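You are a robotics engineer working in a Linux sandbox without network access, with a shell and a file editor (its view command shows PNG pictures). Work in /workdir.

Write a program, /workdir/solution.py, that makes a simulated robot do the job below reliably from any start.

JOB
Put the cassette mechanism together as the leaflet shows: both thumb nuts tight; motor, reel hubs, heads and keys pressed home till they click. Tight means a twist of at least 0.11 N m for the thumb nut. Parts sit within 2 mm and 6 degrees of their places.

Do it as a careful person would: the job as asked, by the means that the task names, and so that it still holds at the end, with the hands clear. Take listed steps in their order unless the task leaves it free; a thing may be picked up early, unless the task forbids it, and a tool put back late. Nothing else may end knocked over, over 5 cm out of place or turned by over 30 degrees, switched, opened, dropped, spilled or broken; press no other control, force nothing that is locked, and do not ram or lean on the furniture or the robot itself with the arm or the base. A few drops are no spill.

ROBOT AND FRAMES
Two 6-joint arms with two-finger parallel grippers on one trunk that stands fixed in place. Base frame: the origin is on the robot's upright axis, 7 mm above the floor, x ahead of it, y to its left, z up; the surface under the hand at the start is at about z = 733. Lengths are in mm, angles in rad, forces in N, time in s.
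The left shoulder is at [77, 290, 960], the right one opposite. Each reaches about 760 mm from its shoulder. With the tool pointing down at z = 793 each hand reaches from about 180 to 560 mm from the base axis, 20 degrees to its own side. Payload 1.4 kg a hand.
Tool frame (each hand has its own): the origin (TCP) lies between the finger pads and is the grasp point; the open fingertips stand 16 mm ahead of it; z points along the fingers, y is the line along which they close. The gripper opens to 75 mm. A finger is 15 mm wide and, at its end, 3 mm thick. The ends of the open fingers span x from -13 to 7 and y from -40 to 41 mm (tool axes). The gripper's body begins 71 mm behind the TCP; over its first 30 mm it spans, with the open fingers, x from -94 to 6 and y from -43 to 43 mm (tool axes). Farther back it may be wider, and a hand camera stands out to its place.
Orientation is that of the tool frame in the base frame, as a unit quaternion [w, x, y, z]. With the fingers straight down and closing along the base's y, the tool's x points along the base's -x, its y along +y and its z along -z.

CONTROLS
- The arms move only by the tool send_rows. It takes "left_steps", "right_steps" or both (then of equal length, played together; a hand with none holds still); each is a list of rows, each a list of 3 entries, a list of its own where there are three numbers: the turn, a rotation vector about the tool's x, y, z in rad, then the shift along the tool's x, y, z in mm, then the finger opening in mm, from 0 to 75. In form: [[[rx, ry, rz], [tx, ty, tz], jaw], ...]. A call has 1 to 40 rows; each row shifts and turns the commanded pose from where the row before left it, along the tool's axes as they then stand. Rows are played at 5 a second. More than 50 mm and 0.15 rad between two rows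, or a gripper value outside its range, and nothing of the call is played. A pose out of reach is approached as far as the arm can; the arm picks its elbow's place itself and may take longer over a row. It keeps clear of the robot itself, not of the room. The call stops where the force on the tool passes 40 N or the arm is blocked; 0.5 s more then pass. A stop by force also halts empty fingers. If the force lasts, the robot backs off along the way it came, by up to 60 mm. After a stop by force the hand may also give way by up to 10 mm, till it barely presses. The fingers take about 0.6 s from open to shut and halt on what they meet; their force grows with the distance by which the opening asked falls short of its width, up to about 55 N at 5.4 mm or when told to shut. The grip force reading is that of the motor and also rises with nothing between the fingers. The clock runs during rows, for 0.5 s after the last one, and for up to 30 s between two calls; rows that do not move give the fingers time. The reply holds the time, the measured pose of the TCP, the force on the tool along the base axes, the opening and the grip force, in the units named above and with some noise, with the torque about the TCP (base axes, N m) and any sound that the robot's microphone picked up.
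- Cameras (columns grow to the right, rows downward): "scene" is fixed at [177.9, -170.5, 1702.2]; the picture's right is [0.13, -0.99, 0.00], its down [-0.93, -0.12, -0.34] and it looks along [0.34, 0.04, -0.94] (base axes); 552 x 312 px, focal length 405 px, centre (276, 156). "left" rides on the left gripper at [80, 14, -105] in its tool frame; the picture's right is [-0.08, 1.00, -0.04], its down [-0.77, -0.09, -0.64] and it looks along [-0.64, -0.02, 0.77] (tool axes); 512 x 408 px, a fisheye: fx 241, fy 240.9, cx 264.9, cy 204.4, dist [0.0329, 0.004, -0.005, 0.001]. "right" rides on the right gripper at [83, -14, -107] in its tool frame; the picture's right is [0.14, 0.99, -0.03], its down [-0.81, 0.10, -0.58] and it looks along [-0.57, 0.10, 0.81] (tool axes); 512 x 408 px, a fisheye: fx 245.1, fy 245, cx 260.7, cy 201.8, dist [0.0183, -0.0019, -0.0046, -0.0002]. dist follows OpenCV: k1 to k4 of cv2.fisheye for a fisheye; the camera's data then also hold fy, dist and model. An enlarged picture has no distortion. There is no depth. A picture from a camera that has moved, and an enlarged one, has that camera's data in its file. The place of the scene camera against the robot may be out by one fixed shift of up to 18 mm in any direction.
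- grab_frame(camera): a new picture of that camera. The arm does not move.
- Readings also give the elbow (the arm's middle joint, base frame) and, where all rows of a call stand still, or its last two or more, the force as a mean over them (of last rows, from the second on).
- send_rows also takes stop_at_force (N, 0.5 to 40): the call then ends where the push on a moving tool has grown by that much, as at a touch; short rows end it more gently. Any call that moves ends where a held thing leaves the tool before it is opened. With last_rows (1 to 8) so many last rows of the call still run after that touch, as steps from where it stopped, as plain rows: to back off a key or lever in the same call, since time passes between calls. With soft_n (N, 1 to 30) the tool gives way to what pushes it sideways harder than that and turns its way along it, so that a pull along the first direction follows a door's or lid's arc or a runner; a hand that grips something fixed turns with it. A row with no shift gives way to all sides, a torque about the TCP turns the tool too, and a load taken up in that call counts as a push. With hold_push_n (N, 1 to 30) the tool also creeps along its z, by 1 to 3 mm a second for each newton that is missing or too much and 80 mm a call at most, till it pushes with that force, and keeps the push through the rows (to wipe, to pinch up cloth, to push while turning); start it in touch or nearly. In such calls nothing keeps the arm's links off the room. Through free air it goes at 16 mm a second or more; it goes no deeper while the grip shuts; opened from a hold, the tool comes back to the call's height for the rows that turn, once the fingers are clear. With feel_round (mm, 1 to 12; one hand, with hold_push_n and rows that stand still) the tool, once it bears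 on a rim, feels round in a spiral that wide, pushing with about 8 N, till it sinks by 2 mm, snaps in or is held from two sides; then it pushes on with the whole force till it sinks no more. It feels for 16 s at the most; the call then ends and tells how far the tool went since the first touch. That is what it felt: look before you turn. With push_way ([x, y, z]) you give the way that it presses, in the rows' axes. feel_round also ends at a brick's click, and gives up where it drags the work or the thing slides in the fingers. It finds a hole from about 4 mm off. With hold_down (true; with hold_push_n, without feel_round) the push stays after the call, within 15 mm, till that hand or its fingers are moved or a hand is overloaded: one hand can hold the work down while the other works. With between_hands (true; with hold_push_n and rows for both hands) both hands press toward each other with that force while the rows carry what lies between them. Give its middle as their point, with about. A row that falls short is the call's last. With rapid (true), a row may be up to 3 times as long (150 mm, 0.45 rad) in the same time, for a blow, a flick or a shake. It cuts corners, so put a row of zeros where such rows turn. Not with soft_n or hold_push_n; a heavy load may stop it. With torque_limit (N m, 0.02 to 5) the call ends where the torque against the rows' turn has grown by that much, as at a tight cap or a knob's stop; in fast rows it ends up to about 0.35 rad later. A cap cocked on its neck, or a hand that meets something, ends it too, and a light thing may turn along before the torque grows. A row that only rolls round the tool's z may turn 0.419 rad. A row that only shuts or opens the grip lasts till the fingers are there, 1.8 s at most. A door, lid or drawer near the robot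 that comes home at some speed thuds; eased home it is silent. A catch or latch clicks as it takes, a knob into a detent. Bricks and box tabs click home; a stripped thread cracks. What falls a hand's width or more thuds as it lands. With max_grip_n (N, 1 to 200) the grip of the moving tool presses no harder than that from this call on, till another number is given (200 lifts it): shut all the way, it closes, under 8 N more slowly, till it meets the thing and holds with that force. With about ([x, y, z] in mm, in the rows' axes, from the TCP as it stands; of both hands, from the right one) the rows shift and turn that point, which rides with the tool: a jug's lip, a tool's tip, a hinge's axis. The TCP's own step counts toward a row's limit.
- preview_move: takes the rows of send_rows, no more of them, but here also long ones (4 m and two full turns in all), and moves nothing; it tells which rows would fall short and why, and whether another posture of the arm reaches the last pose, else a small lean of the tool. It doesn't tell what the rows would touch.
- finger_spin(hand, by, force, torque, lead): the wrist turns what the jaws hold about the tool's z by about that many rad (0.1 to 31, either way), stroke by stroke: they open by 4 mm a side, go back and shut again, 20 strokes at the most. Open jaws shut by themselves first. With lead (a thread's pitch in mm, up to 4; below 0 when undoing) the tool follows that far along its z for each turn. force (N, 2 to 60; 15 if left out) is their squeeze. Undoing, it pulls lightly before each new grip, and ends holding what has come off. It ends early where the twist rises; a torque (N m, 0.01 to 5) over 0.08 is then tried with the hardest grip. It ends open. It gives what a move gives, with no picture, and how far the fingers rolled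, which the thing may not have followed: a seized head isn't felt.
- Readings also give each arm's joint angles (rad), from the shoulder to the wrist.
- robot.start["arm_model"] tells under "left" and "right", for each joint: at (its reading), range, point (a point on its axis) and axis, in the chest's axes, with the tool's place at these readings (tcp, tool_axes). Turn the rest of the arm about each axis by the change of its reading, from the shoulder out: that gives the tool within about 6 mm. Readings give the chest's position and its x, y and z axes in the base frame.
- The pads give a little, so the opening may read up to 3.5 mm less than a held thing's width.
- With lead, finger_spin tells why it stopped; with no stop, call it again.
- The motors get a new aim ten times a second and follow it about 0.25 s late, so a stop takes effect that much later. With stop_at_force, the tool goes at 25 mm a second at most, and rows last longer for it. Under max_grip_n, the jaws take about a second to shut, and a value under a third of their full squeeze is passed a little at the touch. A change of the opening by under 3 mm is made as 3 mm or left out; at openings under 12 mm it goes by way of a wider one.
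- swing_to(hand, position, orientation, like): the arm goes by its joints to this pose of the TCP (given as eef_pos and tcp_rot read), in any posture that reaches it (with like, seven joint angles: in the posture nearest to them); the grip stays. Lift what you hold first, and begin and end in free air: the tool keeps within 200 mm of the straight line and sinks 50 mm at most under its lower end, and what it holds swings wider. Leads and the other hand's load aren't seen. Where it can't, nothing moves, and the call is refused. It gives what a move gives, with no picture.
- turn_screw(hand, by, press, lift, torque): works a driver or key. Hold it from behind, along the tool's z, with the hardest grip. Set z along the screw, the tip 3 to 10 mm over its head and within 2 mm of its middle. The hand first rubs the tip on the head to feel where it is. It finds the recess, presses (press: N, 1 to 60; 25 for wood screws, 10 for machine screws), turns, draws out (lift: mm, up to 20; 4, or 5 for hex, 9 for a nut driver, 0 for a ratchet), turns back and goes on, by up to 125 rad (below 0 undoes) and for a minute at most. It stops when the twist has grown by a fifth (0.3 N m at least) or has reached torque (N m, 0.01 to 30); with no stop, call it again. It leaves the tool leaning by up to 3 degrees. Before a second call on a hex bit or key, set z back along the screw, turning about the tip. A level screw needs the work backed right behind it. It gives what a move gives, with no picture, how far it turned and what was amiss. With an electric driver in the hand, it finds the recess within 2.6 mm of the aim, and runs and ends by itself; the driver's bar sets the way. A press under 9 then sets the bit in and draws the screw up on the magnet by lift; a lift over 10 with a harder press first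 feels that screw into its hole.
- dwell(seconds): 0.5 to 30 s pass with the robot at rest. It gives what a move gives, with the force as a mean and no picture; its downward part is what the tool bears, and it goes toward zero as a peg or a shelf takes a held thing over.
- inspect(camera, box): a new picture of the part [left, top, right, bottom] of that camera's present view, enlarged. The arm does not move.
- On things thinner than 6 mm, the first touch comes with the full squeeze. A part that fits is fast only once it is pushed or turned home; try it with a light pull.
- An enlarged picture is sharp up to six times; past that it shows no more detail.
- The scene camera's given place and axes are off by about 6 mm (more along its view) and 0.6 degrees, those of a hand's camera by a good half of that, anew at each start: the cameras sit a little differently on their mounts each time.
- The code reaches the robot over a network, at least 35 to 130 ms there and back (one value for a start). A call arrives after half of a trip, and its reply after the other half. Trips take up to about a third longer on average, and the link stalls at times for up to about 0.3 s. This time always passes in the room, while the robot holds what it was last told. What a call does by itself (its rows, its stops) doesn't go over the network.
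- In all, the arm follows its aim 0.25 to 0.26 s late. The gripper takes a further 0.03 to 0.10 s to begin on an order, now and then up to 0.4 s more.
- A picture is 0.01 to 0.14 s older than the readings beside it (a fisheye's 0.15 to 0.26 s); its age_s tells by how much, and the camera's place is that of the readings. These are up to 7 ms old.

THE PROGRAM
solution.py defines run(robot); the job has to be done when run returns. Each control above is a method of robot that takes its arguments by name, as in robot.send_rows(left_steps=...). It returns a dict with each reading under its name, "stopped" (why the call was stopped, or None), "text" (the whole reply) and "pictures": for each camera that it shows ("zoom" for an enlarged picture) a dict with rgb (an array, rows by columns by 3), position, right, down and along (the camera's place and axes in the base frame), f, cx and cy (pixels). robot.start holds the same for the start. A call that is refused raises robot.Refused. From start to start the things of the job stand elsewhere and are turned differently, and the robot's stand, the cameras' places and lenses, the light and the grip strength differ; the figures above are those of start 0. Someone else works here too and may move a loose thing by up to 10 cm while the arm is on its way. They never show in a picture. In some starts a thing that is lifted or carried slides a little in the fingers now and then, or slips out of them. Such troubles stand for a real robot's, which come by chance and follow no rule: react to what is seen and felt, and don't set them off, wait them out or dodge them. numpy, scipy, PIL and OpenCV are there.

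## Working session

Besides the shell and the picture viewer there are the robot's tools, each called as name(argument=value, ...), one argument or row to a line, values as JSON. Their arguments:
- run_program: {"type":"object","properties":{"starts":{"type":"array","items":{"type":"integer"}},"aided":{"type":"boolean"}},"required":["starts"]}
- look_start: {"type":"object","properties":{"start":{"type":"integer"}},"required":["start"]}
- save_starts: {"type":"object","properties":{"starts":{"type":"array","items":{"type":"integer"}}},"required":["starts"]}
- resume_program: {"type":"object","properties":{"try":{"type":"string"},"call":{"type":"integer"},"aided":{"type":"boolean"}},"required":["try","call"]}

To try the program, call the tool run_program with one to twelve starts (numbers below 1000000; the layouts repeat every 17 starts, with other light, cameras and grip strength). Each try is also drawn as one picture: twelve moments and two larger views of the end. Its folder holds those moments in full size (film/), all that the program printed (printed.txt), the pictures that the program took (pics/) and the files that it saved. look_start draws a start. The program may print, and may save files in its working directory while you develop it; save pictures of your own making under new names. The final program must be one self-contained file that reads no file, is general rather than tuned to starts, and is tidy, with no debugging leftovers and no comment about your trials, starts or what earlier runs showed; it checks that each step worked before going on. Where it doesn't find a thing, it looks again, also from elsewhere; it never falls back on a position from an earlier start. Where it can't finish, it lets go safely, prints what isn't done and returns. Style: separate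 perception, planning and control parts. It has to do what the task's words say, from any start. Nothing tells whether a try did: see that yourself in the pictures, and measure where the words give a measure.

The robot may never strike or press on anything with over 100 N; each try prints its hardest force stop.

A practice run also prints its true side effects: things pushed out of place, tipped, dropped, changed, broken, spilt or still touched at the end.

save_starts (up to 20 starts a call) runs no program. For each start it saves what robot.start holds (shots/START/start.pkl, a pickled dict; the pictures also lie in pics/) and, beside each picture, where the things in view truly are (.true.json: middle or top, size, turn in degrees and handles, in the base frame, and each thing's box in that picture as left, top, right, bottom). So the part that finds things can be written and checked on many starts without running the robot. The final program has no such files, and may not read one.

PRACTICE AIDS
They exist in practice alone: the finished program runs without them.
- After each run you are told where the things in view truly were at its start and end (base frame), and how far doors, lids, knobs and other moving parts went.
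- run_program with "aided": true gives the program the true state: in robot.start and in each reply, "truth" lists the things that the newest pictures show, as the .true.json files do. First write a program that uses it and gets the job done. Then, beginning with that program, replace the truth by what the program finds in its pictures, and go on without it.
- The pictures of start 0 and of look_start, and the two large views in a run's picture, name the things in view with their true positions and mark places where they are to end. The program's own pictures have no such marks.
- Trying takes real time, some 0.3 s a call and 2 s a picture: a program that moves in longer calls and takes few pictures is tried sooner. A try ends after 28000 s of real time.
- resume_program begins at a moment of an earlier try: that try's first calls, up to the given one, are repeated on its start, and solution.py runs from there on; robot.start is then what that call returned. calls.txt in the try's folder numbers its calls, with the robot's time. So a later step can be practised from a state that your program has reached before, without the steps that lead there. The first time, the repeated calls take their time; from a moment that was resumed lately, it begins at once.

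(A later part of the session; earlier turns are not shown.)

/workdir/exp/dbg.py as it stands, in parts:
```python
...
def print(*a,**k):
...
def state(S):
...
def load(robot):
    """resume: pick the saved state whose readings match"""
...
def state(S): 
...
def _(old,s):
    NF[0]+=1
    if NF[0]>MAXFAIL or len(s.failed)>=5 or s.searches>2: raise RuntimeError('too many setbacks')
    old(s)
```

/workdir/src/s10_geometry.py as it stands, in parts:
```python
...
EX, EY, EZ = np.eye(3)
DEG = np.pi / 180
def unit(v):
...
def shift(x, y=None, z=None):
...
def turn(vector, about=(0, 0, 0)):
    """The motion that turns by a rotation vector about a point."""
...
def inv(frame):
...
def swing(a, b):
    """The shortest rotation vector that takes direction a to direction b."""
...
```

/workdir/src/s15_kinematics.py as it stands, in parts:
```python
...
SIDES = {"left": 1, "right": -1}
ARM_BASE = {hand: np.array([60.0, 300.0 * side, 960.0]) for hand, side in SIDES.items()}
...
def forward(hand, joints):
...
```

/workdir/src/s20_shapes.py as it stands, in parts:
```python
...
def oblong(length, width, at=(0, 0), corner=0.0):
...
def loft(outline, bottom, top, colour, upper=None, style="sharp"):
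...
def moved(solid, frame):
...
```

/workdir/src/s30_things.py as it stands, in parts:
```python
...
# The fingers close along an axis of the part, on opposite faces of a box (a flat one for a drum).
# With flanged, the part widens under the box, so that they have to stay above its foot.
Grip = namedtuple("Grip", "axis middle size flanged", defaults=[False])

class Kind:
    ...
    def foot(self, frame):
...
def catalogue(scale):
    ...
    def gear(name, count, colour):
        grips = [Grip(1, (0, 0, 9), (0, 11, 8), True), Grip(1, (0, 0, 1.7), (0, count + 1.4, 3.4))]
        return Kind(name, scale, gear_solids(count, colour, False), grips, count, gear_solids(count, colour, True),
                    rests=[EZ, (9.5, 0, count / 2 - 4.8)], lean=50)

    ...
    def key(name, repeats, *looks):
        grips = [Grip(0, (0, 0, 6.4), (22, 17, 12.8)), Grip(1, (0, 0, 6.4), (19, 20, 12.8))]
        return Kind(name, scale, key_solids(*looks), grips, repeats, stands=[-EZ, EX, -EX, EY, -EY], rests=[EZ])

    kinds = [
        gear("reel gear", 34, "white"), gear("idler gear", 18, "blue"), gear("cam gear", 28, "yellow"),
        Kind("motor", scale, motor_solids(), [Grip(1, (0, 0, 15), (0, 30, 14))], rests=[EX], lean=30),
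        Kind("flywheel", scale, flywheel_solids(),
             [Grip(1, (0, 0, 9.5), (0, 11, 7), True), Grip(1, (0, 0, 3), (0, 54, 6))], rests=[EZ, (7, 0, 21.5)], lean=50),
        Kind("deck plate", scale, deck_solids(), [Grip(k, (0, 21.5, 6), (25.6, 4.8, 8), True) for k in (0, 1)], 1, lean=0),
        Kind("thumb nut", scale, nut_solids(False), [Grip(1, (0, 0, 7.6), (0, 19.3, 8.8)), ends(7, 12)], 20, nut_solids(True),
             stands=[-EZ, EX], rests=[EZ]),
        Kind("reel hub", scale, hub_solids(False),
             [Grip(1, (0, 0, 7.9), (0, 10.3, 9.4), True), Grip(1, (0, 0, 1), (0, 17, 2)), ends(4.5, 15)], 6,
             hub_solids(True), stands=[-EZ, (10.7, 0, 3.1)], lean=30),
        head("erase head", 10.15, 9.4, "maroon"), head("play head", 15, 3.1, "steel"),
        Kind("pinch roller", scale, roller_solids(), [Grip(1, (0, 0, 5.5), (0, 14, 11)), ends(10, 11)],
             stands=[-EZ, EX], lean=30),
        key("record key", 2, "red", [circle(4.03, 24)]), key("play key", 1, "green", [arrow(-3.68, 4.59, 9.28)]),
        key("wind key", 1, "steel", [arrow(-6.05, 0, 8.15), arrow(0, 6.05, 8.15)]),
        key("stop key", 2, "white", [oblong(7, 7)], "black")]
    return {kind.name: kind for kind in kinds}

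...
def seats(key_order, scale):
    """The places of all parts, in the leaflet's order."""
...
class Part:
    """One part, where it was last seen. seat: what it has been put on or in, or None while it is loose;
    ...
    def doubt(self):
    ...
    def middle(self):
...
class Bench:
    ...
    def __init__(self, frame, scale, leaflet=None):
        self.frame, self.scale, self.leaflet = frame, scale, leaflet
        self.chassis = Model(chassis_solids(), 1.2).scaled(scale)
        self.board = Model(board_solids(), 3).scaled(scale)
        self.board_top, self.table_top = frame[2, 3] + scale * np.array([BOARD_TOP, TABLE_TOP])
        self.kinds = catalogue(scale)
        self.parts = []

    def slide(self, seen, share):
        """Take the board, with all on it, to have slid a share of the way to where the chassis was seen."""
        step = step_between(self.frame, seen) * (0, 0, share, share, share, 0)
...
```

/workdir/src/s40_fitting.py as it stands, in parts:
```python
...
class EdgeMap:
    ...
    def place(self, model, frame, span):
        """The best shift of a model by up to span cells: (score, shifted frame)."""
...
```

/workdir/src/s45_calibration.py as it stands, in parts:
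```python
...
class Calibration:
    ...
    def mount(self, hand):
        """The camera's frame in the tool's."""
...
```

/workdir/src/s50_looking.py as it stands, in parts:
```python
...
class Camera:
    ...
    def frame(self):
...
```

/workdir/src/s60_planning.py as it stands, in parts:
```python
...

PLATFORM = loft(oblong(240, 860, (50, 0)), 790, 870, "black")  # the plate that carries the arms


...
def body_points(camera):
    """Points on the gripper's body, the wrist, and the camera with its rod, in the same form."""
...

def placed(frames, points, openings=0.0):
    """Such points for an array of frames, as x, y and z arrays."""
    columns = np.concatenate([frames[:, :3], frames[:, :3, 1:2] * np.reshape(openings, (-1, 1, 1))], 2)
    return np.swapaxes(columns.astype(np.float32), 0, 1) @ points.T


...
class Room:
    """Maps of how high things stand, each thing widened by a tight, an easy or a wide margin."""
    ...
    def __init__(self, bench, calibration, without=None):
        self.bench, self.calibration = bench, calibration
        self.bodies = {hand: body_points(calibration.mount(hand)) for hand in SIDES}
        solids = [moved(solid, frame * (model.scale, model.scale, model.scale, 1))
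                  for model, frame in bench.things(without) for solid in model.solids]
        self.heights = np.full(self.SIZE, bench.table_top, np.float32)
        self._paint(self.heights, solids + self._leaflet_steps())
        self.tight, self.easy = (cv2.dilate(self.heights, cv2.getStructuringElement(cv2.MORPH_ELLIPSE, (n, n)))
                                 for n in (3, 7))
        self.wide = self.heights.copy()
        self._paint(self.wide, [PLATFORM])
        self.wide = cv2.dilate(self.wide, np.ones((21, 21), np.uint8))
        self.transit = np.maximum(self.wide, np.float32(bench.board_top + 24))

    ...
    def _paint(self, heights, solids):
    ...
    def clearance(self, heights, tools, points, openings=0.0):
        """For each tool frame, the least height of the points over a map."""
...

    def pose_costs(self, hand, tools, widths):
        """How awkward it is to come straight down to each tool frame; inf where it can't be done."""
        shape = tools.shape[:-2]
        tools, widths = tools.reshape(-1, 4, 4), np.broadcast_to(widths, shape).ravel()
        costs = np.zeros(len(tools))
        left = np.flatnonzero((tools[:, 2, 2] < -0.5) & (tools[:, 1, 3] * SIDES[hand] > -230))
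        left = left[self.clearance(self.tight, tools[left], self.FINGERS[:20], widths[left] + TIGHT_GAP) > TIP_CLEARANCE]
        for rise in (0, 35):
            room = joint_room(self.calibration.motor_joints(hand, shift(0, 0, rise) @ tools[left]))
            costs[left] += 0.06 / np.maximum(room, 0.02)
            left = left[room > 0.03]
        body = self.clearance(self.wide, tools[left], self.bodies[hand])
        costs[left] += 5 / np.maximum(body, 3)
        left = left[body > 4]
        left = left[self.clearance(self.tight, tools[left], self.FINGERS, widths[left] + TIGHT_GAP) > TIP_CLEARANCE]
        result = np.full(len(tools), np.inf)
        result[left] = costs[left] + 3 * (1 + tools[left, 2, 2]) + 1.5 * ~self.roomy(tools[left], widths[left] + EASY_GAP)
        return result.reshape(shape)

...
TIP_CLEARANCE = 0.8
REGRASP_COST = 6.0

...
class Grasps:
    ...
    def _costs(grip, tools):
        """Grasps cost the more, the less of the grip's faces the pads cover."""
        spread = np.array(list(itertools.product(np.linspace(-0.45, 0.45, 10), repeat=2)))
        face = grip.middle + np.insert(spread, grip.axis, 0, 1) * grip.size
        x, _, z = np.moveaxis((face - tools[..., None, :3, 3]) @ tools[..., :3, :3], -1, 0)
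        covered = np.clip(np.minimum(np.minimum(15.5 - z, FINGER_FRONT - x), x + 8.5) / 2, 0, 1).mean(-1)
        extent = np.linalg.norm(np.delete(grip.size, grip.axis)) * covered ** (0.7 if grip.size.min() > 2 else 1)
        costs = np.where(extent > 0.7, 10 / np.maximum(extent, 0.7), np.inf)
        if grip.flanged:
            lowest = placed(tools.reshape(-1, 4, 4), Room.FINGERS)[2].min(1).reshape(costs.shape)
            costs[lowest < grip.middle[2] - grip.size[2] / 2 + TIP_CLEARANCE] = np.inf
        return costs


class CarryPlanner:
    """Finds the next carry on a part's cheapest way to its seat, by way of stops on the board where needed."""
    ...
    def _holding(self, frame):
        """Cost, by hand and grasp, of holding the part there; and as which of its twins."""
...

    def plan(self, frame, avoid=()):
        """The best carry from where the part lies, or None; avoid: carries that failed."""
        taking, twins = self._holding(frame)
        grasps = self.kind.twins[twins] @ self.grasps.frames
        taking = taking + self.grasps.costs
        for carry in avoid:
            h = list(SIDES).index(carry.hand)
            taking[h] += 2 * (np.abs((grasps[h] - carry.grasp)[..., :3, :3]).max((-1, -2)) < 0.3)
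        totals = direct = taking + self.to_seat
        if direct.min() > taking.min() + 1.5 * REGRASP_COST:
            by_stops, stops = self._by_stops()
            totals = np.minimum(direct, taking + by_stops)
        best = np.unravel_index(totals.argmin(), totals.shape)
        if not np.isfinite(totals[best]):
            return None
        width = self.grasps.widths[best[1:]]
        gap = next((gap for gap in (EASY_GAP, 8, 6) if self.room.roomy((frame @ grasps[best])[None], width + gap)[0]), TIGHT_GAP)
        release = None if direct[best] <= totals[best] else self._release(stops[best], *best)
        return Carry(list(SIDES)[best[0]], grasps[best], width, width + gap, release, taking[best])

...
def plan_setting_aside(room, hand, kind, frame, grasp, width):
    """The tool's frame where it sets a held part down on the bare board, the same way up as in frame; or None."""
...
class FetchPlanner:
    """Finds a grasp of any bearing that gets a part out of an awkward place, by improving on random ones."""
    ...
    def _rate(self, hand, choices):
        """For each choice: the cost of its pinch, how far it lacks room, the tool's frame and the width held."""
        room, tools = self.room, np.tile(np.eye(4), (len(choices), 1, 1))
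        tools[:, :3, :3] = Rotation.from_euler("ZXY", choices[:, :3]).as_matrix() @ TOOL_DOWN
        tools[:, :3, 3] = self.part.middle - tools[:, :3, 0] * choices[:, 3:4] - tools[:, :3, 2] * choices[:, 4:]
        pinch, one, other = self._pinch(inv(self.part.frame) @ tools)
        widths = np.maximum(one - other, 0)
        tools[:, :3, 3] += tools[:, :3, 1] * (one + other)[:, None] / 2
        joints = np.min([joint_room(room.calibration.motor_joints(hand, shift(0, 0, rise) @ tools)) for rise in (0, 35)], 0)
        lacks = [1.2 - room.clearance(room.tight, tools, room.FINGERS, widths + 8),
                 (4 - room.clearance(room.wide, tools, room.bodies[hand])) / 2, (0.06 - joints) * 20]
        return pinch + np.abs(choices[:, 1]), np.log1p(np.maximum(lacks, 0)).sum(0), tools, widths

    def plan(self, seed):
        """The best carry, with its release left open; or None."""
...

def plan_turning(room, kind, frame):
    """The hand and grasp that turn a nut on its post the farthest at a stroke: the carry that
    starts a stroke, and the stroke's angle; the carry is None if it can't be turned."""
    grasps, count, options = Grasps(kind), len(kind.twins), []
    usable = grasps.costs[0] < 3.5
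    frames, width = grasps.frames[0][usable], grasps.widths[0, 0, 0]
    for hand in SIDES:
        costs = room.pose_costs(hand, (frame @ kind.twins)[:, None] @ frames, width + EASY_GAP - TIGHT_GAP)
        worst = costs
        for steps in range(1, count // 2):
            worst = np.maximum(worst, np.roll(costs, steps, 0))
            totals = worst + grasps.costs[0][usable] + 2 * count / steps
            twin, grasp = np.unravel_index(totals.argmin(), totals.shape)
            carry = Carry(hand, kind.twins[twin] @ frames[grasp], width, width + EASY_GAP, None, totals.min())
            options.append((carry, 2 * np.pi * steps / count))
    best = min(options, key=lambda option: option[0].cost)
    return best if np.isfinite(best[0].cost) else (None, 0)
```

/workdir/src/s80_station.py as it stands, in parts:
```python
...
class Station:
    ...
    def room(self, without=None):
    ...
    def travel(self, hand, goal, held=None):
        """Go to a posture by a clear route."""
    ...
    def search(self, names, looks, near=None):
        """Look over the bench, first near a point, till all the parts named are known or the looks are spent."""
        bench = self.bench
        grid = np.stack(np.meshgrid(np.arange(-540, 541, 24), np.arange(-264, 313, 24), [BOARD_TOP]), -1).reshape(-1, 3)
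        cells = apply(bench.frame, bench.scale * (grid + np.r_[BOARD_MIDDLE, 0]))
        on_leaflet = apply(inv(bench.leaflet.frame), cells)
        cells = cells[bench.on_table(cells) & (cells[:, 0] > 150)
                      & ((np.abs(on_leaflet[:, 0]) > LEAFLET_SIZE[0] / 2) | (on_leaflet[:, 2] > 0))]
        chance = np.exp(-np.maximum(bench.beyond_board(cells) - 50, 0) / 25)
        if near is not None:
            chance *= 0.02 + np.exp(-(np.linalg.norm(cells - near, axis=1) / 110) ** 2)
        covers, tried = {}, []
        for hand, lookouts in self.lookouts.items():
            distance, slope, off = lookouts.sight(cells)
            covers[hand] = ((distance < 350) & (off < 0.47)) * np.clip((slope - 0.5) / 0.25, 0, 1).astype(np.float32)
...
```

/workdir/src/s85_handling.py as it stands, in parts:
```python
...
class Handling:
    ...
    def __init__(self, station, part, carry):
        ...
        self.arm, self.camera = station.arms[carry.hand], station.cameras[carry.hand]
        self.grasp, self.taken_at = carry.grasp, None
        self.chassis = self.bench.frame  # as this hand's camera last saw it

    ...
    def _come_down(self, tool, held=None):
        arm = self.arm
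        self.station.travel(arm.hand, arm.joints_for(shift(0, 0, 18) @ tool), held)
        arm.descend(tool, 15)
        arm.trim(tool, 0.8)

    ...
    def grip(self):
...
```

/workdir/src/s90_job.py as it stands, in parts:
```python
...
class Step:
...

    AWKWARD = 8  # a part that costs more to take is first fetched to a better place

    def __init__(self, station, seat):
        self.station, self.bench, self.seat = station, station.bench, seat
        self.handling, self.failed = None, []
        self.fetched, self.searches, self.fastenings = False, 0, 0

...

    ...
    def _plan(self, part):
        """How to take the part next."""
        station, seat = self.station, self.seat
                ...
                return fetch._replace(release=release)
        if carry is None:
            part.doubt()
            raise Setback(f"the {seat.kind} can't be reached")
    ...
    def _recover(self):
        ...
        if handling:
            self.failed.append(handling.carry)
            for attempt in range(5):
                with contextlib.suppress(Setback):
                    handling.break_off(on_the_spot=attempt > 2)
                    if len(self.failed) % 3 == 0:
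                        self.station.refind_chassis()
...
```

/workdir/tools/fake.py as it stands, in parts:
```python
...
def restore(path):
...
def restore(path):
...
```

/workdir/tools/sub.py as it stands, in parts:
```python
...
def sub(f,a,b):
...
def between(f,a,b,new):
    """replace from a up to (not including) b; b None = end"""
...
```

View /tmp/m.png

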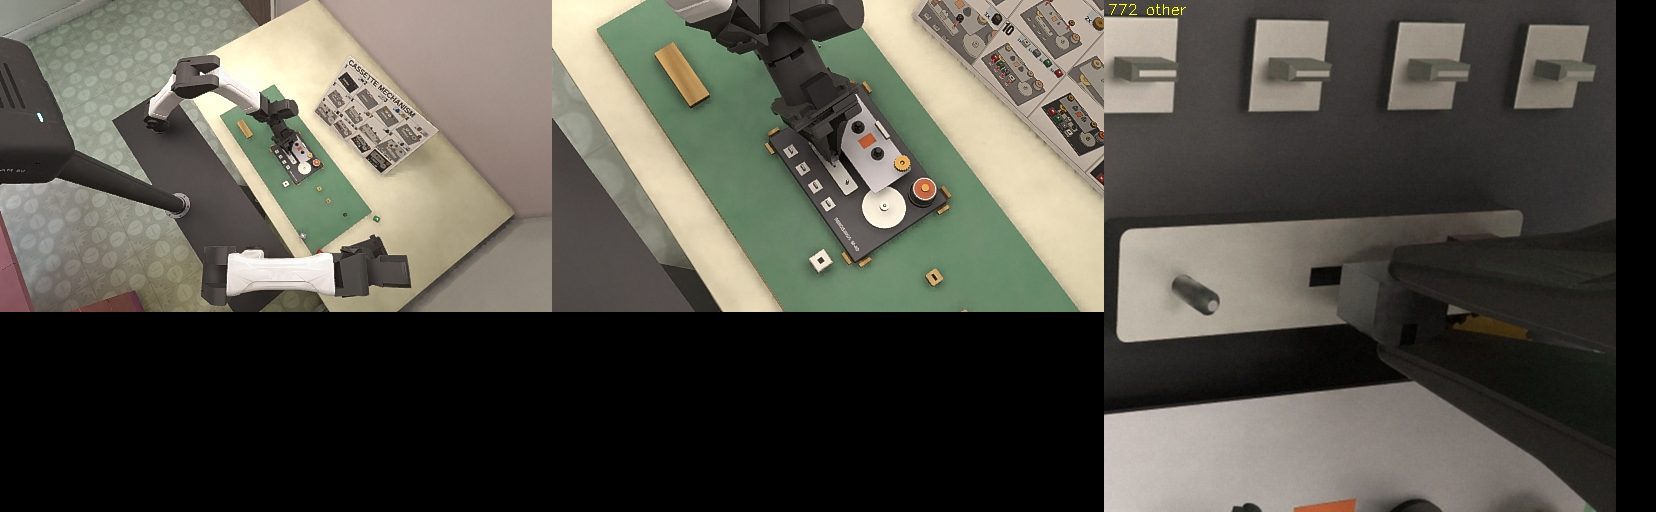

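```bash
cd /workdir; cat > /tmp/t1.py <<'E'
exec(open('/workdir/tools/fake.py').read())
import re
d=pickle.load(open('runs/031_start43/prev.pkl','rb')); print(d['mounts']['left'][:3,3],d['mounts']['right'][:3,3])
def dist(X): return np.linalg.norm(np.maximum(np.abs(X-(50,0,830))-(120,430,40),0),axis=1)
rows=[]; ok=[]
for h,Q,t in d['log']:
    pts=np.vstack([Room.FINGERS,body_points(d['mounts'][h])]); m=re.search(r'row (\d+)',t); k=int(m.group(1)) if m else 40
    T=forward(h,Q[k]); X=placed(T[None],pts,30)[:,0].T; D=dist(X); i=D.argmin()
    near=np.clip(X[i],(-70,-430,790),(170,430,870))
    (rows if m else ok).append((round(float(D[i]),1),i-len(Room.FINGERS),h[0],k,pts[i,:3].round(),near.round(),(unit(near-X[i])@T[:3,:3]).round(1), 'body' in t))
for r in sorted(rows,key=lambda r:(r[1],r[0])): print(*r)
print('ok')
for i in sorted({r[1] for r in ok}): print(i,[r[4] for r in ok if r[1]==i][0],sorted(r[0] for r in ok if r[1]==i)[:5])
E
python3 /tmp/t1.py; python3 tools/taps.py 029 head; python3 tools/taps.py 030 head
```

```text
[  85.46    3.59 -105.8 ] [  87.05  -12.76 -110.81]
10.1 -246 r 40 [-7.  3. 16.] [ 170. -144.  802.] [-0.   0.9  0.4] True
12.7 -238 l 40 [ 7.  3. 16.] [167. 430. 792.] [0.8 0.5 0.3] True
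13.5 -238 l 36 [ 7.  3. 16.] [143. 430. 839.] [0.7 0.6 0.5] True
17.8 -238 l 38 [ 7.  3. 16.] [149. 430. 858.] [0.1 0.8 0.5] True
21.1 -238 r 32 [ 7.  3. 16.] [ 107. -430.  812.] [0.  0.9 0.4] True
9.1 -237 l 37 [ 7. -3. 16.] [170. 366. 820.] [ 0.1 -0.9  0.5] True
10.4 -237 r 39 [ 7. -3. 16.] [ 170. -127.  815.] [ 0.2 -0.9  0.5] True
17.8 -237 l 38 [ 7. -3. 16.] [ 95. 430. 823.] [ 0.4 -0.9  0.3] True
18.4 -237 r 40 [ 7. -3. 16.] [ 164. -430.  805.] [ 0.1 -0.8  0.6] True
21.0 -237 r 30 [ 7. -3. 16.] [ 148. -430.  803.] [ 0.3 -0.9  0.3] True
18.4 -119 r 33 [  7.  -8. -12.] [ 170. -384.  870.] [ 0.9 -0.5  0.1] True
10.2 -83 r 37 [-30. -14. -26.] [ 170. -430.  869.] [ 0.3 -0.9  0.2] True
8.3 -50 r 40 [  7.  17. -34.] [ 170. -240.  870.] [0.1 0.9 0.4] True
10.2 -50 l 38 [  7.  17. -34.] [170. 430. 825.] [0.5 0.8 0.3] True
13.0 -38 r 38 [ -8.  19. -39.] [ 170. -430.  791.] [0.1 0.9 0.4] True
13.6 -38 l 38 [ -8.  19. -39.] [170. 430. 830.] [-0.4  0.9  0.3] True
13.0 -37 r 36 [ -8. -19. -39.] [ 170. -426.  854.] [-0.3 -1.   0.1] True
14.8 -37 l 36 [ -8. -19. -39.] [170. 430. 867.] [ 0.3 -1.  -0. ] True
12.3 -35 l 40 [  7. -19. -39.] [170. 430. 870.] [-0.5 -0.7  0.5] True
17.8 -35 l 39 [  7. -19. -39.] [132. 430. 829.] [ 0.3 -0.9  0.3] True
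20.7 -35 r 35 [  7. -19. -39.] [ 157. -430.  798.] [ 0.3 -0.9  0.3] True
21.1 -35 l 39 [  7. -19. -39.] [112. 430. 811.] [ 0.1 -0.9  0.3] True
44.2 -35 r 28 [  7. -19. -39.] [ 170. -399.  870.] [ 0.8 -0.6  0.2] True
9.4 -26 r 38 [-95.  24. -52.] [ 170. -213.  840.] [-0.2  0.9  0.3] True
10.5 -26 r 40 [-95.  24. -52.] [ 170. -187.  816.] [-0.2  0.9  0.4] True
17.5 -19 r 38 [-87. -24. -49.] [ 170. -430.  821.] [-0.  -0.9  0.4] True
13.5 -14 l 37 [-78.  24. -46.] [170. 430. 790.] [ 0.1  1.  -0.3] True
8.0 -2 l 36 [-62.  24. -40.] [ 28. 430. 870.] [-0.2  0.5  0.9] True
8.1 -2 r 39 [-62.  24. -40.] [ 170. -420.  803.] [0.1 0.8 0.6] True
19.0 -2 l 33 [-62.  24. -40.] [126. 430. 815.] [-0.   0.9  0.3] True
9.1 -1 l 40 [-62. -24. -40.] [170. 424. 844.] [ 0.2 -1.   0.1] True
11.6 -1 r 40 [-62. -24. -40.] [ 170. -430.  828.] [ 0.1 -1.   0.2] True
3.4 1 l 39 [ -94.  -43. -101.] [170. -26. 825.] [-0.5 -0.9 -0.1] True
9.7 1 l 40 [ -94.  -43. -101.] [170.  55. 856.] [-0. -1. -0.] True
21.4 8 l 36 [-94.  43. -71.] [ 78. 430. 843.] [-0.2  1.   0.1] True
9.1 11 l 39 [ -74.  -43. -101.] [170. 430. 870.] [ 0.1 -1.   0.2] True
17.4 12 r 33 [-74.  43. -71.] [ 170. -430.  793.] [0.  0.9 0.3] True
12.6 18 r 35 [-34. -43. -71.] [ 170. -430.  854.] [ 0.2 -1.   0.2] True
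10.0 19 l 38 [ -34.  -43. -101.] [170. 430. 869.] [ 0.2 -1.  -0.2] True
13.2 19 l 38 [ -34.  -43. -101.] [170. 430. 865.] [ 0.3 -0.9 -0.1] True
11.1 22 l 38 [-14. -43. -71.] [170. 430. 843.] [-0.4 -0.9  0.1] True
8.9 23 l 37 [ -14.  -43. -101.] [170.  47. 868.] [-0.  -1.  -0.1] True
9.1 24 r 37 [-14.  43. -71.] [ 170. -336.  869.] [ 0.1  1.  -0. ] True
13.0 24 l 38 [-14.  43. -71.] [169. 430. 870.] [0.7 0.8 0. ] True
6.9 26 l 38 [  6. -43. -71.] [170. 252. 870.] [ 0.4 -0.8  0.4] True
11.0 26 r 35 [  6. -43. -71.] [ 170. -429.  870.] [ 0.2 -0.4  0.9] True
14.5 26 r 32 [  6. -43. -71.] [ 145. -430.  859.] [ 0.7 -0.7  0. ] True
7.5 34 r 40 [  6.  43. -71.] [ 170. -144.  851.] [ 0.4  0.9 -0. ] True
8.6 34 r 38 [  6.  43. -71.] [170. -78. 870.] [-0.   1.   0.3] True
10.4 34 r 38 [  6.  43. -71.] [ 170. -430.  851.] [-0.   0.9  0.5] True
13.0 34 r 35 [  6.  43. -71.] [170. -49. 838.] [0.1 1.  0.2] True
13.9 34 l 35 [  6.  43. -71.] [135. 430. 833.] [0.8 0.6 0. ] True
14.7 34 r 36 [  6.  43. -71.] [ 146. -430.  858.] [ 0.6  0.8 -0.3] True
18.6 34 r 35 [  6.  43. -71.] [ 149. -430.  870.] [ 0.2  1.  -0.1] True
18.9 55 r 35 [  98.  -25. -104.] [ 170. -430.  870.] [-0.6 -0.5  0.6] True
45.6 55 r 28 [  98.  -25. -104.] [ 109. -362.  870.] [ 0.4 -0.1  0.9] True
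28.1 59 l 33 [  95.   17. -101.] [122. 312. 870.] [0.2 0.1 1. ] True
ok
-246 [-7.  3. 16.] [8.6]
-245 [-7. -3. 16.] [21.0]
-238 [ 7.  3. 16.] [3.9, 4.0, 6.6, 7.9, 9.0]
-237 [ 7. -3. 16.] [0.1, 1.4, 2.9, 4.6, 6.1]
-228 [ 7. -0. 16.] [15.7, 17.9]
-227 [ 7.  0. 16.] [13.1, 15.9]
-190 [7. 5. 6.] [20.9]
-189 [ 7. -5.  6.] [6.1, 21.9]
-158 [ 7.  0. -2.] [17.7]
-114 [-34.  10. -16.] [15.5]
-105 [  7. -10. -16.] [15.2, 15.8, 17.8]
-92 [  7.  12. -21.] [7.1, 12.0, 12.4]
-85 [-42. -14. -26.] [2.9, 13.1, 17.0]
-80 [ -5.  14. -26.] [15.3]
-78 [  7.  14. -26.] [10.7]
-72 [-47.  16. -30.] [0.6]
-64 [  7.  16. -30.] [1.8]
-63 [  7. -16. -30.] [14.6, 16.7, 18.1]
-57 [-51. -17. -34.] [8.6]
-50 [  7.  17. -34.] [7.0, 20.9]
-49 [  7. -17. -34.] [1.9, 16.8, 19.4]
-46 [  7.   2. -34.] [17.6]
-39 [-24. -19. -39.] [19.8]
-36 [  7.  19. -39.] [0.6, 5.6, 7.7, 11.9, 14.1]
-35 [  7. -19. -39.] [7.2, 10.9, 12.8, 13.2, 15.0]
-26 [-95.  24. -52.] [8.2, 11.2, 11.6, 16.3, 16.7]
-25 [-95. -24. -52.] [12.7, 13.1, 17.4, 17.8]
-20 [-87.  24. -49.] [6.1]
-14 [-78.  24. -46.] [16.4]
-8 [-70.  24. -43.] [1.1]
-2 [-62.  24. -40.] [1.5, 1.7, 4.0, 16.1]
0 [-94. -43. -71.] [10.6, 12.9]
1 [ -94.  -43. -101.] [4.8, 4.9, 9.0, 9.7, 11.3]
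8 [-94.  43. -71.] [11.7]
9 [ -94.   43. -101.] [6.5, 7.0, 20.4]
11 [ -74.  -43. -101.] [9.1]
12 [-74.  43. -71.] [5.5, 14.7]
13 [ -74.   43. -101.] [14.7]
16 [-54.  43. -71.] [21.7]
19 [ -34.  -43. -101.] [8.1]
20 [-34.  43. -71.] [14.4]
22 [-14. -43. -71.] [12.9, 15.8]
25 [ -14.   43. -101.] [14.4]
26 [  6. -43. -71.] [2.9, 4.4, 4.5, 5.1, 6.9]
27 [   6.  -43. -101.] [1.9, 3.5, 4.9, 13.2, 17.6]
30 [  6.   0. -71.] [3.9]
34 [  6.  43. -71.] [1.8, 3.7, 11.7, 13.9, 14.2]
35 [   6.   43. -101.] [4.2, 4.7, 5.8, 12.2, 17.4]
38 [  -6.    0. -205.] [7.2]
40 [ -25.   33. -170.] [13.0]
44 [ -63.   33. -205.] [20.1]
48 [ -63.  -33. -135.] [7.9]
49 [ -63.  -33. -170.] [8.0]
50 [ -63.  -33. -205.] [1.4]
51 [ -25.  -33. -135.] [15.6]
53 [ -25.  -33. -205.] [8.6]
54 [ 112.   -7. -120.] [3.8, 4.3, 4.5, 4.9, 7.9]
55 [ 97.  -7. -99.] [0.2, 0.6, 1.4, 1.9, 2.2]
56 [  93.  -10. -134.] [0.4, 5.4, 9.5, 12.5, 15.0]
57 [  78.  -10. -114.] [16.3]
58 [ 110.   17. -121.] [0.5, 4.8, 6.6, 7.1, 8.5]
59 [  95.   17. -101.] [0.1, 1.0, 1.2, 2.5, 3.8]
60 [  91.   14. -135.] [11.0]
63 [  49.    4. -113.] [9.6, 14.8]
11 erase hea 35 n=1.8  d16 3.1/2.0(-1.4 2.6 5.4) | 3.7/1.9(-2.4 3.1 5.5) | 3.0/1.8(-0.9 3.6 5.8) | 1.1/2.6(-2.0 -0.4 4.8) | 3.1/1.5(-2.1 3.8 5.8) | 3.9/1.3(-1.8 2.2 5.4) | 3.9/1.3(-2.0 2.6 5.6) | 3.3/1.7(-0.0 3.0 5.4) | 0.8/2.0(-2.6 -0.3 4.9) | 0.6/8.5
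11 erase hea 35 n=2.0  d13 3.6/0.7(-1.9 3.9 5.5) | 0.6/1.3(-0.7 -0.4 5.6)(-0.5 -0.4 5.8) | 2.2/2.4(-0.4 3.1 5.5) | 0.6/2.5(-2.4 -0.3 4.8) | 3.6/2.3(-2.4 4.3 5.9) | 0.6/2.6(-0.8 -0.4 5.7)(0.8 -0.4 5.7) | 3.0/2.2(-0.8 3.5 5.5) | 3.3/2.0 | 0.6/6.2
11 erase hea 35 n=2.2  d30 3.7/1.7(-2.1 4.0 5.2) | 1.8/1.4(-1.1 1.4 5.5)(-0.1 1.3 5.6) | 1.0/2.3(-0.1 0.7 5.5)(1.6 0.5 5.1) | 1.0/2.3(-1.2 0.3 5.5)(-3.0 0.0 1.4)
11 erase hea 38 n=1.5  d12 1.8/1.7(-0.6 1.0 6.2)(-4.9 1.3 5.9) | 0.9/0.0(0.4 0.0 5.9)(0.4 0.0 5.9) | 2.3/1.1(0.2 2.5 6.1) | 0.8/2.0(-1.2 0.1 4.5) SNAP
11 erase hea 39 n=-0.0 d7 0.5/1.9(-0.8 0.1 5.0) SNAP
11 erase hea 44 n=2.2  d13 0.8/2.1(-0.7 -0.0 5.5)(-0.6 0.1 5.6) | 3.1/1.7(-2.0 2.6 5.7) | 2.7/0.9(-0.4 1.8 5.8)(0.7 1.3 5.7) | 0.4/2.1(-1.6 0.3 4.9) SNAP
11 erase hea 45 n=0.7  d3 1.2/2.8(-0.7 -0.0 4.8) SNAP
12 play head 38 n=1.4  d6 0.8/1.0(-0.4 -0.1 4.7) SNAP
12 play head 39 n=0.6  d13 1.2/2.1(0.1 -0.0 4.7) SNAP
12 play head 39 n=1.5  d4 0.8/3.1 | 1.0/4.9
12 play head 39 n=1.5  d6 1.2/2.1 | 0.1/6.5
12 play head 39 n=1.7  d2 0.8/1.9 | 0.5/5.2
12 play head 44 n=2.0  d8 0.4/2.2(0.0 1.1 0.9) SNAP
12 play head 45 n=1.1  d5 0.9/2.6(-0.0 0.2 5.2) SNAP
11 erase hea 35 n=0    d6 0.6/1.3(1.3 -0.0 5.8)(1.5 -0.0 5.7) | 1.6/0.8(0.4 0.0 5.2) SNAP
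11 erase hea 38 n=0    d4 0.6/1.2(0.7 -0.1 5.4) SNAP
12 play head 35 n=0    d20 0.6/2.1(-0.2 -0.7 4.9)(-0.3 -0.6 5.1) | 0.4/2.6(-0.0 0.1 4.9)(-0.5 2.1 4.9) | 1.6/3.0(-2.2 -1.3 4.9)(-4.0 1.1 5.0) | 0.4/2.2(0.7 0.6 5.0)(0.8 0.7 5.1) | 0.4/2.6(-2.3 1.1 5.2)(-2.3 1.4 0.2)
12 play head 38 n=0    d7 0.2/0.5(0.5 -0.4 5.5) SNAP
```

```bash
cd /workdir && cp -r src /tmp/src_bak_0540 && cat tools/sub.py && cat tools/plan_all.py tools/plan_test.py && cat > /tmp/e.py <<'E'
exec(open('/workdir/tools/sub.py').read())
sub(60,'''PLATFORM = loft(oblong(240, 860, (50, 0)), 790, 870, "black")  # the plate that carries the arms
''','''# The robot's own plate, and the arms' pedestals on it.
TRUNK = [loft(oblong(240, 860, (50, 0)), 790, 870, "black")] + [
    loft(oblong(120, 120, base[:2]), 870, 1010, "black") for base in ARM_BASE.values()]
''')
sub(60,'''def placed(frames''','''def sight_points(camera):
    """Points on the line from the camera toward the fingertips, in the same form."""
    return np.linspace((0, 0, 12, 1, 0), np.r_[camera[:, 3], 0], 21, dtype=np.float32)[3:]


def placed(frames''')
sub(60,'''        solids = [moved(solid, frame *''','''        self.sights = {hand: sight_points(calibration.mount(hand)) for hand in SIDES}
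        solids = [moved(solid, frame *''')
sub(60,'''        self.wide = self.heights.copy()
        self._paint(self.wide, [PLATFORM])
        self.wide = cv2.dilate(self.wide, np.ones((21, 21), np.uint8))
''','''        self.with_trunk = self.heights.copy()
        self._paint(self.with_trunk, TRUNK)
        self.wide = cv2.dilate(self.with_trunk, np.ones((21, 21), np.uint8))
''')
sub(60,'''    def pose_costs(self''','''    def misgivings(self, hand, tools):
        """A cost for tool frames where the camera's sight is blocked, or like those where something went wrong."""
        sight = self.clearance(self.with_trunk, tools, self.sights[hand])
        costs = 6.0 * (sight < 0) + 100 * (sight < -15)
        for other, tool in self.bench.mishaps:
            costs += 2 * (other == hand) * (np.abs((tools - tool) / (0.3, 0.3, 0.3, 40)).max((1, 2)) < 1)
        return costs

    def pose_costs(self''')
sub(60,'''        result = np.full(len(tools), np.inf)
''','''        costs[left] += self.misgivings(hand, tools[left])
        result = np.full(len(tools), np.inf)
''')
sub(60,'''            lowest = placed(tools.reshape(-1, 4, 4), Room.FINGERS)[2].min(1).reshape(costs.shape)
''','''            x, y, z = placed(tools.reshape(-1, 4, 4), Room.FINGERS)
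            lowest = np.where(np.hypot(x, y) < grip.flange + 1, z, np.inf).min(1).reshape(costs.shape)
''')
sub(60,'if grip.flanged:','if grip.flange:')
between(60,'''    def plan(self, frame, avoid=()):''','''        totals = direct =''','''    def plan(self, frame):
        """The best carry from where the part lies, or None."""
        taking, twins = self._holding(frame)
        grasps = self.kind.twins[twins] @ self.grasps.frames
        taking = taking + self.grasps.costs
''')
sub(60,'''        return pinch + np.abs(choices[:, 1]), np.log1p''','''        pinch += np.abs(choices[:, 1]) + room.misgivings(hand, tools)
        return pinch, np.log1p''')
sub(30,'''# With flanged, the part widens under the box, so that they have to stay above its foot.
Grip = namedtuple("Grip", "axis middle size flanged", defaults=[False])''','''# flange: the radius to which the part widens under the box; within it, they have to stay above the box's foot.
Grip = namedtuple("Grip", "axis middle size flange", defaults=[0])''')
sub(30,'(0, 11, 8), True)','(0, 11, 8), count / 2 + 1)')
sub(30,'(0, 11, 7), True)','(0, 11, 7), 27)')
sub(30,'(25.6, 4.8, 8), True)','(25.6, 4.8, 8), 70)')
sub(30,'(0, 10.3, 9.4), True)','(0, 10.3, 9.4), 8.5)')
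sub(30,'stands=[-EZ, (10.7, 0, 3.1)], lean=30)','stands=[-EZ, (10.7, 0, 3.1)], lean=38)')
sub(30,'''        self.parts = []

    def slide''','''        self.parts = []
        self.mishaps = []  # the hand, and the tool's frame, wherever something went wrong

    def slide''')
E
python3 /tmp/e.py; grep -n "def plan(self, frame" -A12 src/s60*.py
```

```text
import glob
def sub(f,a,b):
    f=glob.glob(f'/workdir/src/s{f}*')[0] if isinstance(f,int) else f
    s=open(f).read(); assert s.count(a)==1,(f,a,s.count(a)); open(f,'w').write(s.replace(a,b))
def between(f,a,b,new):
    """replace from a up to (not including) b; b None = end"""
    f=glob.glob(f'/workdir/src/s{f}*')[0] if isinstance(f,int) else f
    s=open(f).read(); assert s.count(a)==1,(f,a,s.count(a)); i=s.index(a); j=s.index(b,i+1) if b else len(s); open(f,'w').write(s[:i]+new+s[j:])
exec(open('/workdir/tools/fake.py').read())
import resource
def latest(k): return sorted(glob.glob(f'/workdir/runs/0*_start{k}/state.pkl'))[-1]
for k in sys.argv[1:]:
    c,b,d=restore(latest(k)); b.parts=[p for p in b.parts if p.sure]; out=[]; t00=time.time()
    for s in seats(d['order'],b.scale):
        ps=[p for p in b.parts if p.kind.name==s.kind and not p.seat]; txt=s.kind.split()[0][:5]+s.kind.split()[-1][0]+':'
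        if not ps: ps=[Part(b.kinds[s.kind],None,1)]; b.parts+=ps; txt+='?'
        else:
            p=ps[0]; t0=time.time()
            for n in range(5):
                r=CarryPlanner(Room(b,c,p),p.kind,b.frame@shift(s.place+2*('head' in s.kind)*EZ)).plan(p.frame)
                if r is None: txt+='NONE'+str(p.middle.round()); break
                T=p.frame@r.grasp; txt+=f"{r.hand[0]}{r.cost:.0f}@{np.arccos(-T[2,2])/DEG*(1 if T[2,0]<0 else -1):.0f} "
                if r.release is None: break
                goal=r.release@inv(r.grasp)
                down=max(p.kind.rests,key=lambda dn:-goal[2,:3]@dn); p.frame=goal
                f=turn(swing(p.frame[:3,:3]@down,-EZ),p.middle)@p.frame; p.frame=shift(0,0,b.board_top-p.kind.foot(f))@f
            if time.time()-t0>3: txt+=f'({time.time()-t0:.0f}s)'
            if n==0 and r and r.cost<4.5: txt=''
        ps[0].frame=b.frame@shift(s.place); ps[0].seat=s; out.append(txt)
    print(k,' | '.join(filter(None,out)),f'[{time.time()-t00:.0f}s {resource.getrusage(0).ru_maxrss//1024}MB]',flush=True)
exec(open('/workdir/tools/fake.py').read())
def upto(path,name):
    c,b,d=restore(path)
    for s in seats(d['order'],b.scale):
        if s.kind==name: return c,b,d,s
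        ps=[p for p in b.parts if p.kind.name==s.kind and not p.seat]
        if not ps: ps=[Part(b.kinds[s.kind],None,1)]; b.parts+=ps
        ps[0].frame=b.frame@shift(s.place); ps[0].seat=s
306:    def plan(self, frame):
307-        """The best carry from where the part lies, or None."""
308-        taking, twins = self._holding(frame)
309-        grasps = self.kind.twins[twins] @ self.grasps.frames
310-        taking = taking + self.grasps.costs
311-        totals = direct = taking + self.to_seat
312-        if direct.min() > taking.min() + 1.5 * REGRASP_COST:
313-            by_stops, stops = self._by_stops()
314-            totals = np.minimum(direct, taking + by_stops)
315-        best = np.unravel_index(totals.argmin(), totals.shape)
316-        if not np.isfinite(totals[best]):
317-            return None
318-        width = self.grasps.widths[best[1:]]
```

```bash
cd /workdir && cat > /tmp/e.py <<'E'
exec(open('/workdir/tools/sub.py').read())
sub(60,'''        self.with_trunk = self.heights.copy()
        self._paint(self.with_trunk, TRUNK)
        self.wide = cv2.dilate(self.with_trunk, np.ones((21, 21), np.uint8))
''','''        with_trunk = self.heights.copy()
        self._paint(with_trunk, TRUNK)
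        self.bulk = cv2.erode(with_trunk, np.ones((6, 6), np.uint8))  # what one can't see past
        self.wide = cv2.dilate(with_trunk, np.ones((21, 21), np.uint8))
''')
sub(60,'self.clearance(self.with_trunk,','self.clearance(self.bulk,')
between(60,'''def plan_turning(''','''    """The hand and grasp that turn''','''def plan_carry(room, part, seat, may_fetch):
    """How to take a part next on its way to a seat, or None; room is without the part.
    One that lies awkwardly is first fetched to a better place."""
    bench, proud = room.bench, 2 * ("head" in seat.kind and not part.seat)
    carry = CarryPlanner(room, part.kind, bench.frame @ shift(seat.place + proud * EZ)).plan(part.frame)
    if not part.seat and (carry is None or may_fetch and carry.cost > AWKWARD):
        fetch = FetchPlanner(Room(bench, room.calibration), part).plan(len(bench.mishaps))
        release = fetch and plan_setting_aside(room, fetch.hand, part.kind, part.frame, fetch.grasp, fetch.width)
        if release is not None:
            return fetch._replace(release=release)
    return carry


def plan_turning(room, kind, frame):
''')
sub(60,'REGRASP_COST = 6.0','REGRASP_COST, AWKWARD = 6.0, 8.0')
sub(90,'''    AWKWARD = 8  # a part that costs more to take is first fetched to a better place

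''','')
between(90,'''        """How to take the part next."""''','''        if carry is None:
            part.doubt()''','''        carry = plan_carry(self.station.room(part), part, self.seat, may_fetch=not self.fetched)
''')
sub(90,'''        self.handling, self.failed = None, []
        self.fetched, self.searches, self.fastenings = False, 0, 0''','''        self.handling, self.fetched = None, False
        self.searches = self.fastenings = self.mishaps = 0''')
sub(90,'''            self.failed.append(handling.carry)
''','''            self.mishaps += 1
            self.bench.mishaps.append((handling.arm.hand, handling.goal))
''')
sub(90,'len(self.failed) % 3','self.mishaps % 3')
sub(85,'''        self.grasp, self.taken_at = carry.grasp, None
''','''        self.grasp, self.taken_at, self.goal = carry.grasp, None, None
''')
sub(85,'''        arm = self.arm
        self.station.travel(''','''        arm, self.goal = self.arm, tool
        self.station.travel(''')
sub(80,'(cells[:, 0] > 150)','(cells[:, 0] > np.where(np.abs(cells[:, 1]) < 440, 150, 70))')
sub('exp/dbg.py','len(s.failed)>=5','s.mishaps>=5')
E
python3 /tmp/e.py; cat > tools/plan_all.py <<'E'
exec(open('/workdir/tools/fake.py').read())
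import re, multiprocessing as mp
def job(f):
    c,b,d=restore(f); b.parts=[p for p in b.parts if p.likeness>.43]; out=[]; t00=time.time()
    for s in seats(d['order'],b.scale):
        ps=sorted([p for p in b.parts if p.kind.name==s.kind and not p.seat],key=lambda p:-p.likeness); txt=s.kind.split()[0][:5]+s.kind.split()[-1][0]+':'
        if not ps: ps=[Part(b.kinds[s.kind],None,1)]; b.parts+=ps; txt+='?'
        else:
            p=ps[0]; t0=time.time()
            for n in range(5):
                R=Room(b,c,p); r=plan_carry(R,p,s,n==0)
                if r is None: txt+='NONE'+str(p.middle.round()); break
                T=p.frame@r.grasp; txt+=f"{r.hand[0]}{r.cost:.0f}@{np.arccos(-T[2,2])/DEG*(1 if T[2,0]<0 else -1):.0f}{'F'*bool(abs(r.opening-r.width-8)<1e-3 and r.release is not None)} "
                if r.release is None:
                    txt+=f"s{min(R.pose_costs(r.hand,shift(0,0,h)@b.frame@shift(s.place)@p.kind.twins@r.grasp,r.width).min() for h in (0,2)):.0f}"; break
                goal=r.release@inv(r.grasp)
                down=max(p.kind.rests,key=lambda dn:-goal[2,:3]@dn); p.frame=goal
                g=turn(swing(p.frame[:3,:3]@down,-EZ),p.middle)@p.frame; p.frame=shift(0,0,b.board_top-p.kind.foot(g))@g
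            if time.time()-t0>12: txt+=f'({time.time()-t0:.0f}s)'
            if n==0 and r and r.cost<4.5 and 'head' not in s.kind: txt=''
        ps[0].frame=b.frame@shift(s.place); ps[0].seat=s; out.append(txt)
    return ' | '.join(filter(None,out))+f' [{time.time()-t00:.0f}s]'
F={}
for f in sorted(glob.glob('runs/0*/state.pkl')):
    if int(f[5:8])>=15: F[int(re.search(r'start(\d+)',f).group(1))%17]=f
K=[int(a) for a in sys.argv[1:]] or sorted(F)
with mp.Pool(2) as p:
    for k,r in zip(K,p.imap(job,[F[k] for k in K])): print(k,F[k][5:16],r,flush=True)
E
time python3 tools/plan_all.py
```

```text
0 030_start34 reelg:l5@37 s1 | reelg:r5@37 s1 | flywhf:r5@22 s0 | deckp:r2@15 r3@23 s1 | reelh:r1@34F r0@-30F r0@-35F r0@-30F r0@-35F (31s) | eraseh:r2@15 r5@-38 s3 | playh:r5@38 r4@53 s3 [52s]
1 030_start35 flywhf:l5@23 s1 | deckp:r1@15 r1@8 s0 | eraseh:r1@0 r5@-38 s3 | playh:r3@-14 l3@-37 s3(12s) [22s]
2 028_start19 eraseh:r1@1 r5@-37 s3 | playh:r3@-22 r3@-37 s3(13s) | recork:l2@34 l1@-0 s0 [34s]
3 030_start37 eraseh:r2@-22 r5@-38 s3 | playh:r5@-30 l3@-37 s3 | pinchr:l1@-31F l2@-15 r2@-0 s0(23s) | windk:r1@0 r1@0 s0 [50s]
4 030_start38 deckp:NONE[302. 226. 746.] | eraseh:r1@1 r4@-38 s3 | playh:r1@22F l4@52 r3@-37 s3(14s) [25s]
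5 029_start39 eraseh:r4@7 r4@-38 s3 | playh:r4@45 r3@-37 s3 | playk:l1@0 l1@-0 s0 [29s]
6 028_start23 flywhf:l5@13 s1 | deckp:l0@-37F r1@0 r3@30 s1 | eraseh:r1@33F r1@-0 r5@-38 s3(19s) | playh:r4@38 l1@8 l3@-37 s3(23s) [46s]
7 022_start7/ flywhf:l5@5 s1 | deckp:r2@15 r1@8 s0 | eraseh:r1@0 r5@-37 s3 | playh:r4@45 r3@-37 s3(12s) [23s]
8 030_start42 reelg:l5@38 s1 | flywhf:r1@39F r3@8 s0 | eraseh:r1@0 r4@-38 s3 | playh:r3@47 r3@-37 s3 [23s]
9 030_start43 reelg:l5@-22 s1 | eraseh:r5@-37 s3 | playh:r3@-22 r3@-37 s3 [13s]
10 029_start44 eraseh:r1@0 r4@-38 s3 | playh:r4@45 l3@-37 s3 | windk:r1@8 l1@-0 s0 [28s]
11 029_start45 eraseh:r2@-16 r5@-37 s3 | playh:r4@45 l3@-37 s3 [21s]
12 029_start46 eraseh:r6@-37 s3 | playh:r3@-22 r3@-37 s3 [12s]
13 028_start30 flywhf:l5@30 s1 | eraseh:r1@8 r5@-38 s3 | playh:r3@-22 r3@-37 s3 | playk:r1@-0 r1@0 s0 [26s]
14 028_start31 eraseh:r1@-1 r4@-38 s4 | playh:r3@-23 r3@-37 s3 [21s]
15 028_start32 deckp:r2@22 r2@15 s1 | reelh:r0@24F r0@-3F r0@-16F r0@-32F r0@-41F (34s) | eraseh:r1@1 r5@-37 s3 | playh:r7@38 r3@-37 s3 [54s]
16 028_start33 flywhf:r5@30 s1 | reelh:r7@52 s1 | eraseh:r6@46 r5@-22 l4@-37 s3(17s) | playh:r3@45 l3@-37 s3(12s) | pinchr:l1@46F r2@22 s1 | playk:r3@56F l1@7 s0 | recork:r3@46 l1@7 s0 [47s]
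real	4m27.752s
user	8m47.441s
sys	0m0.969s
```

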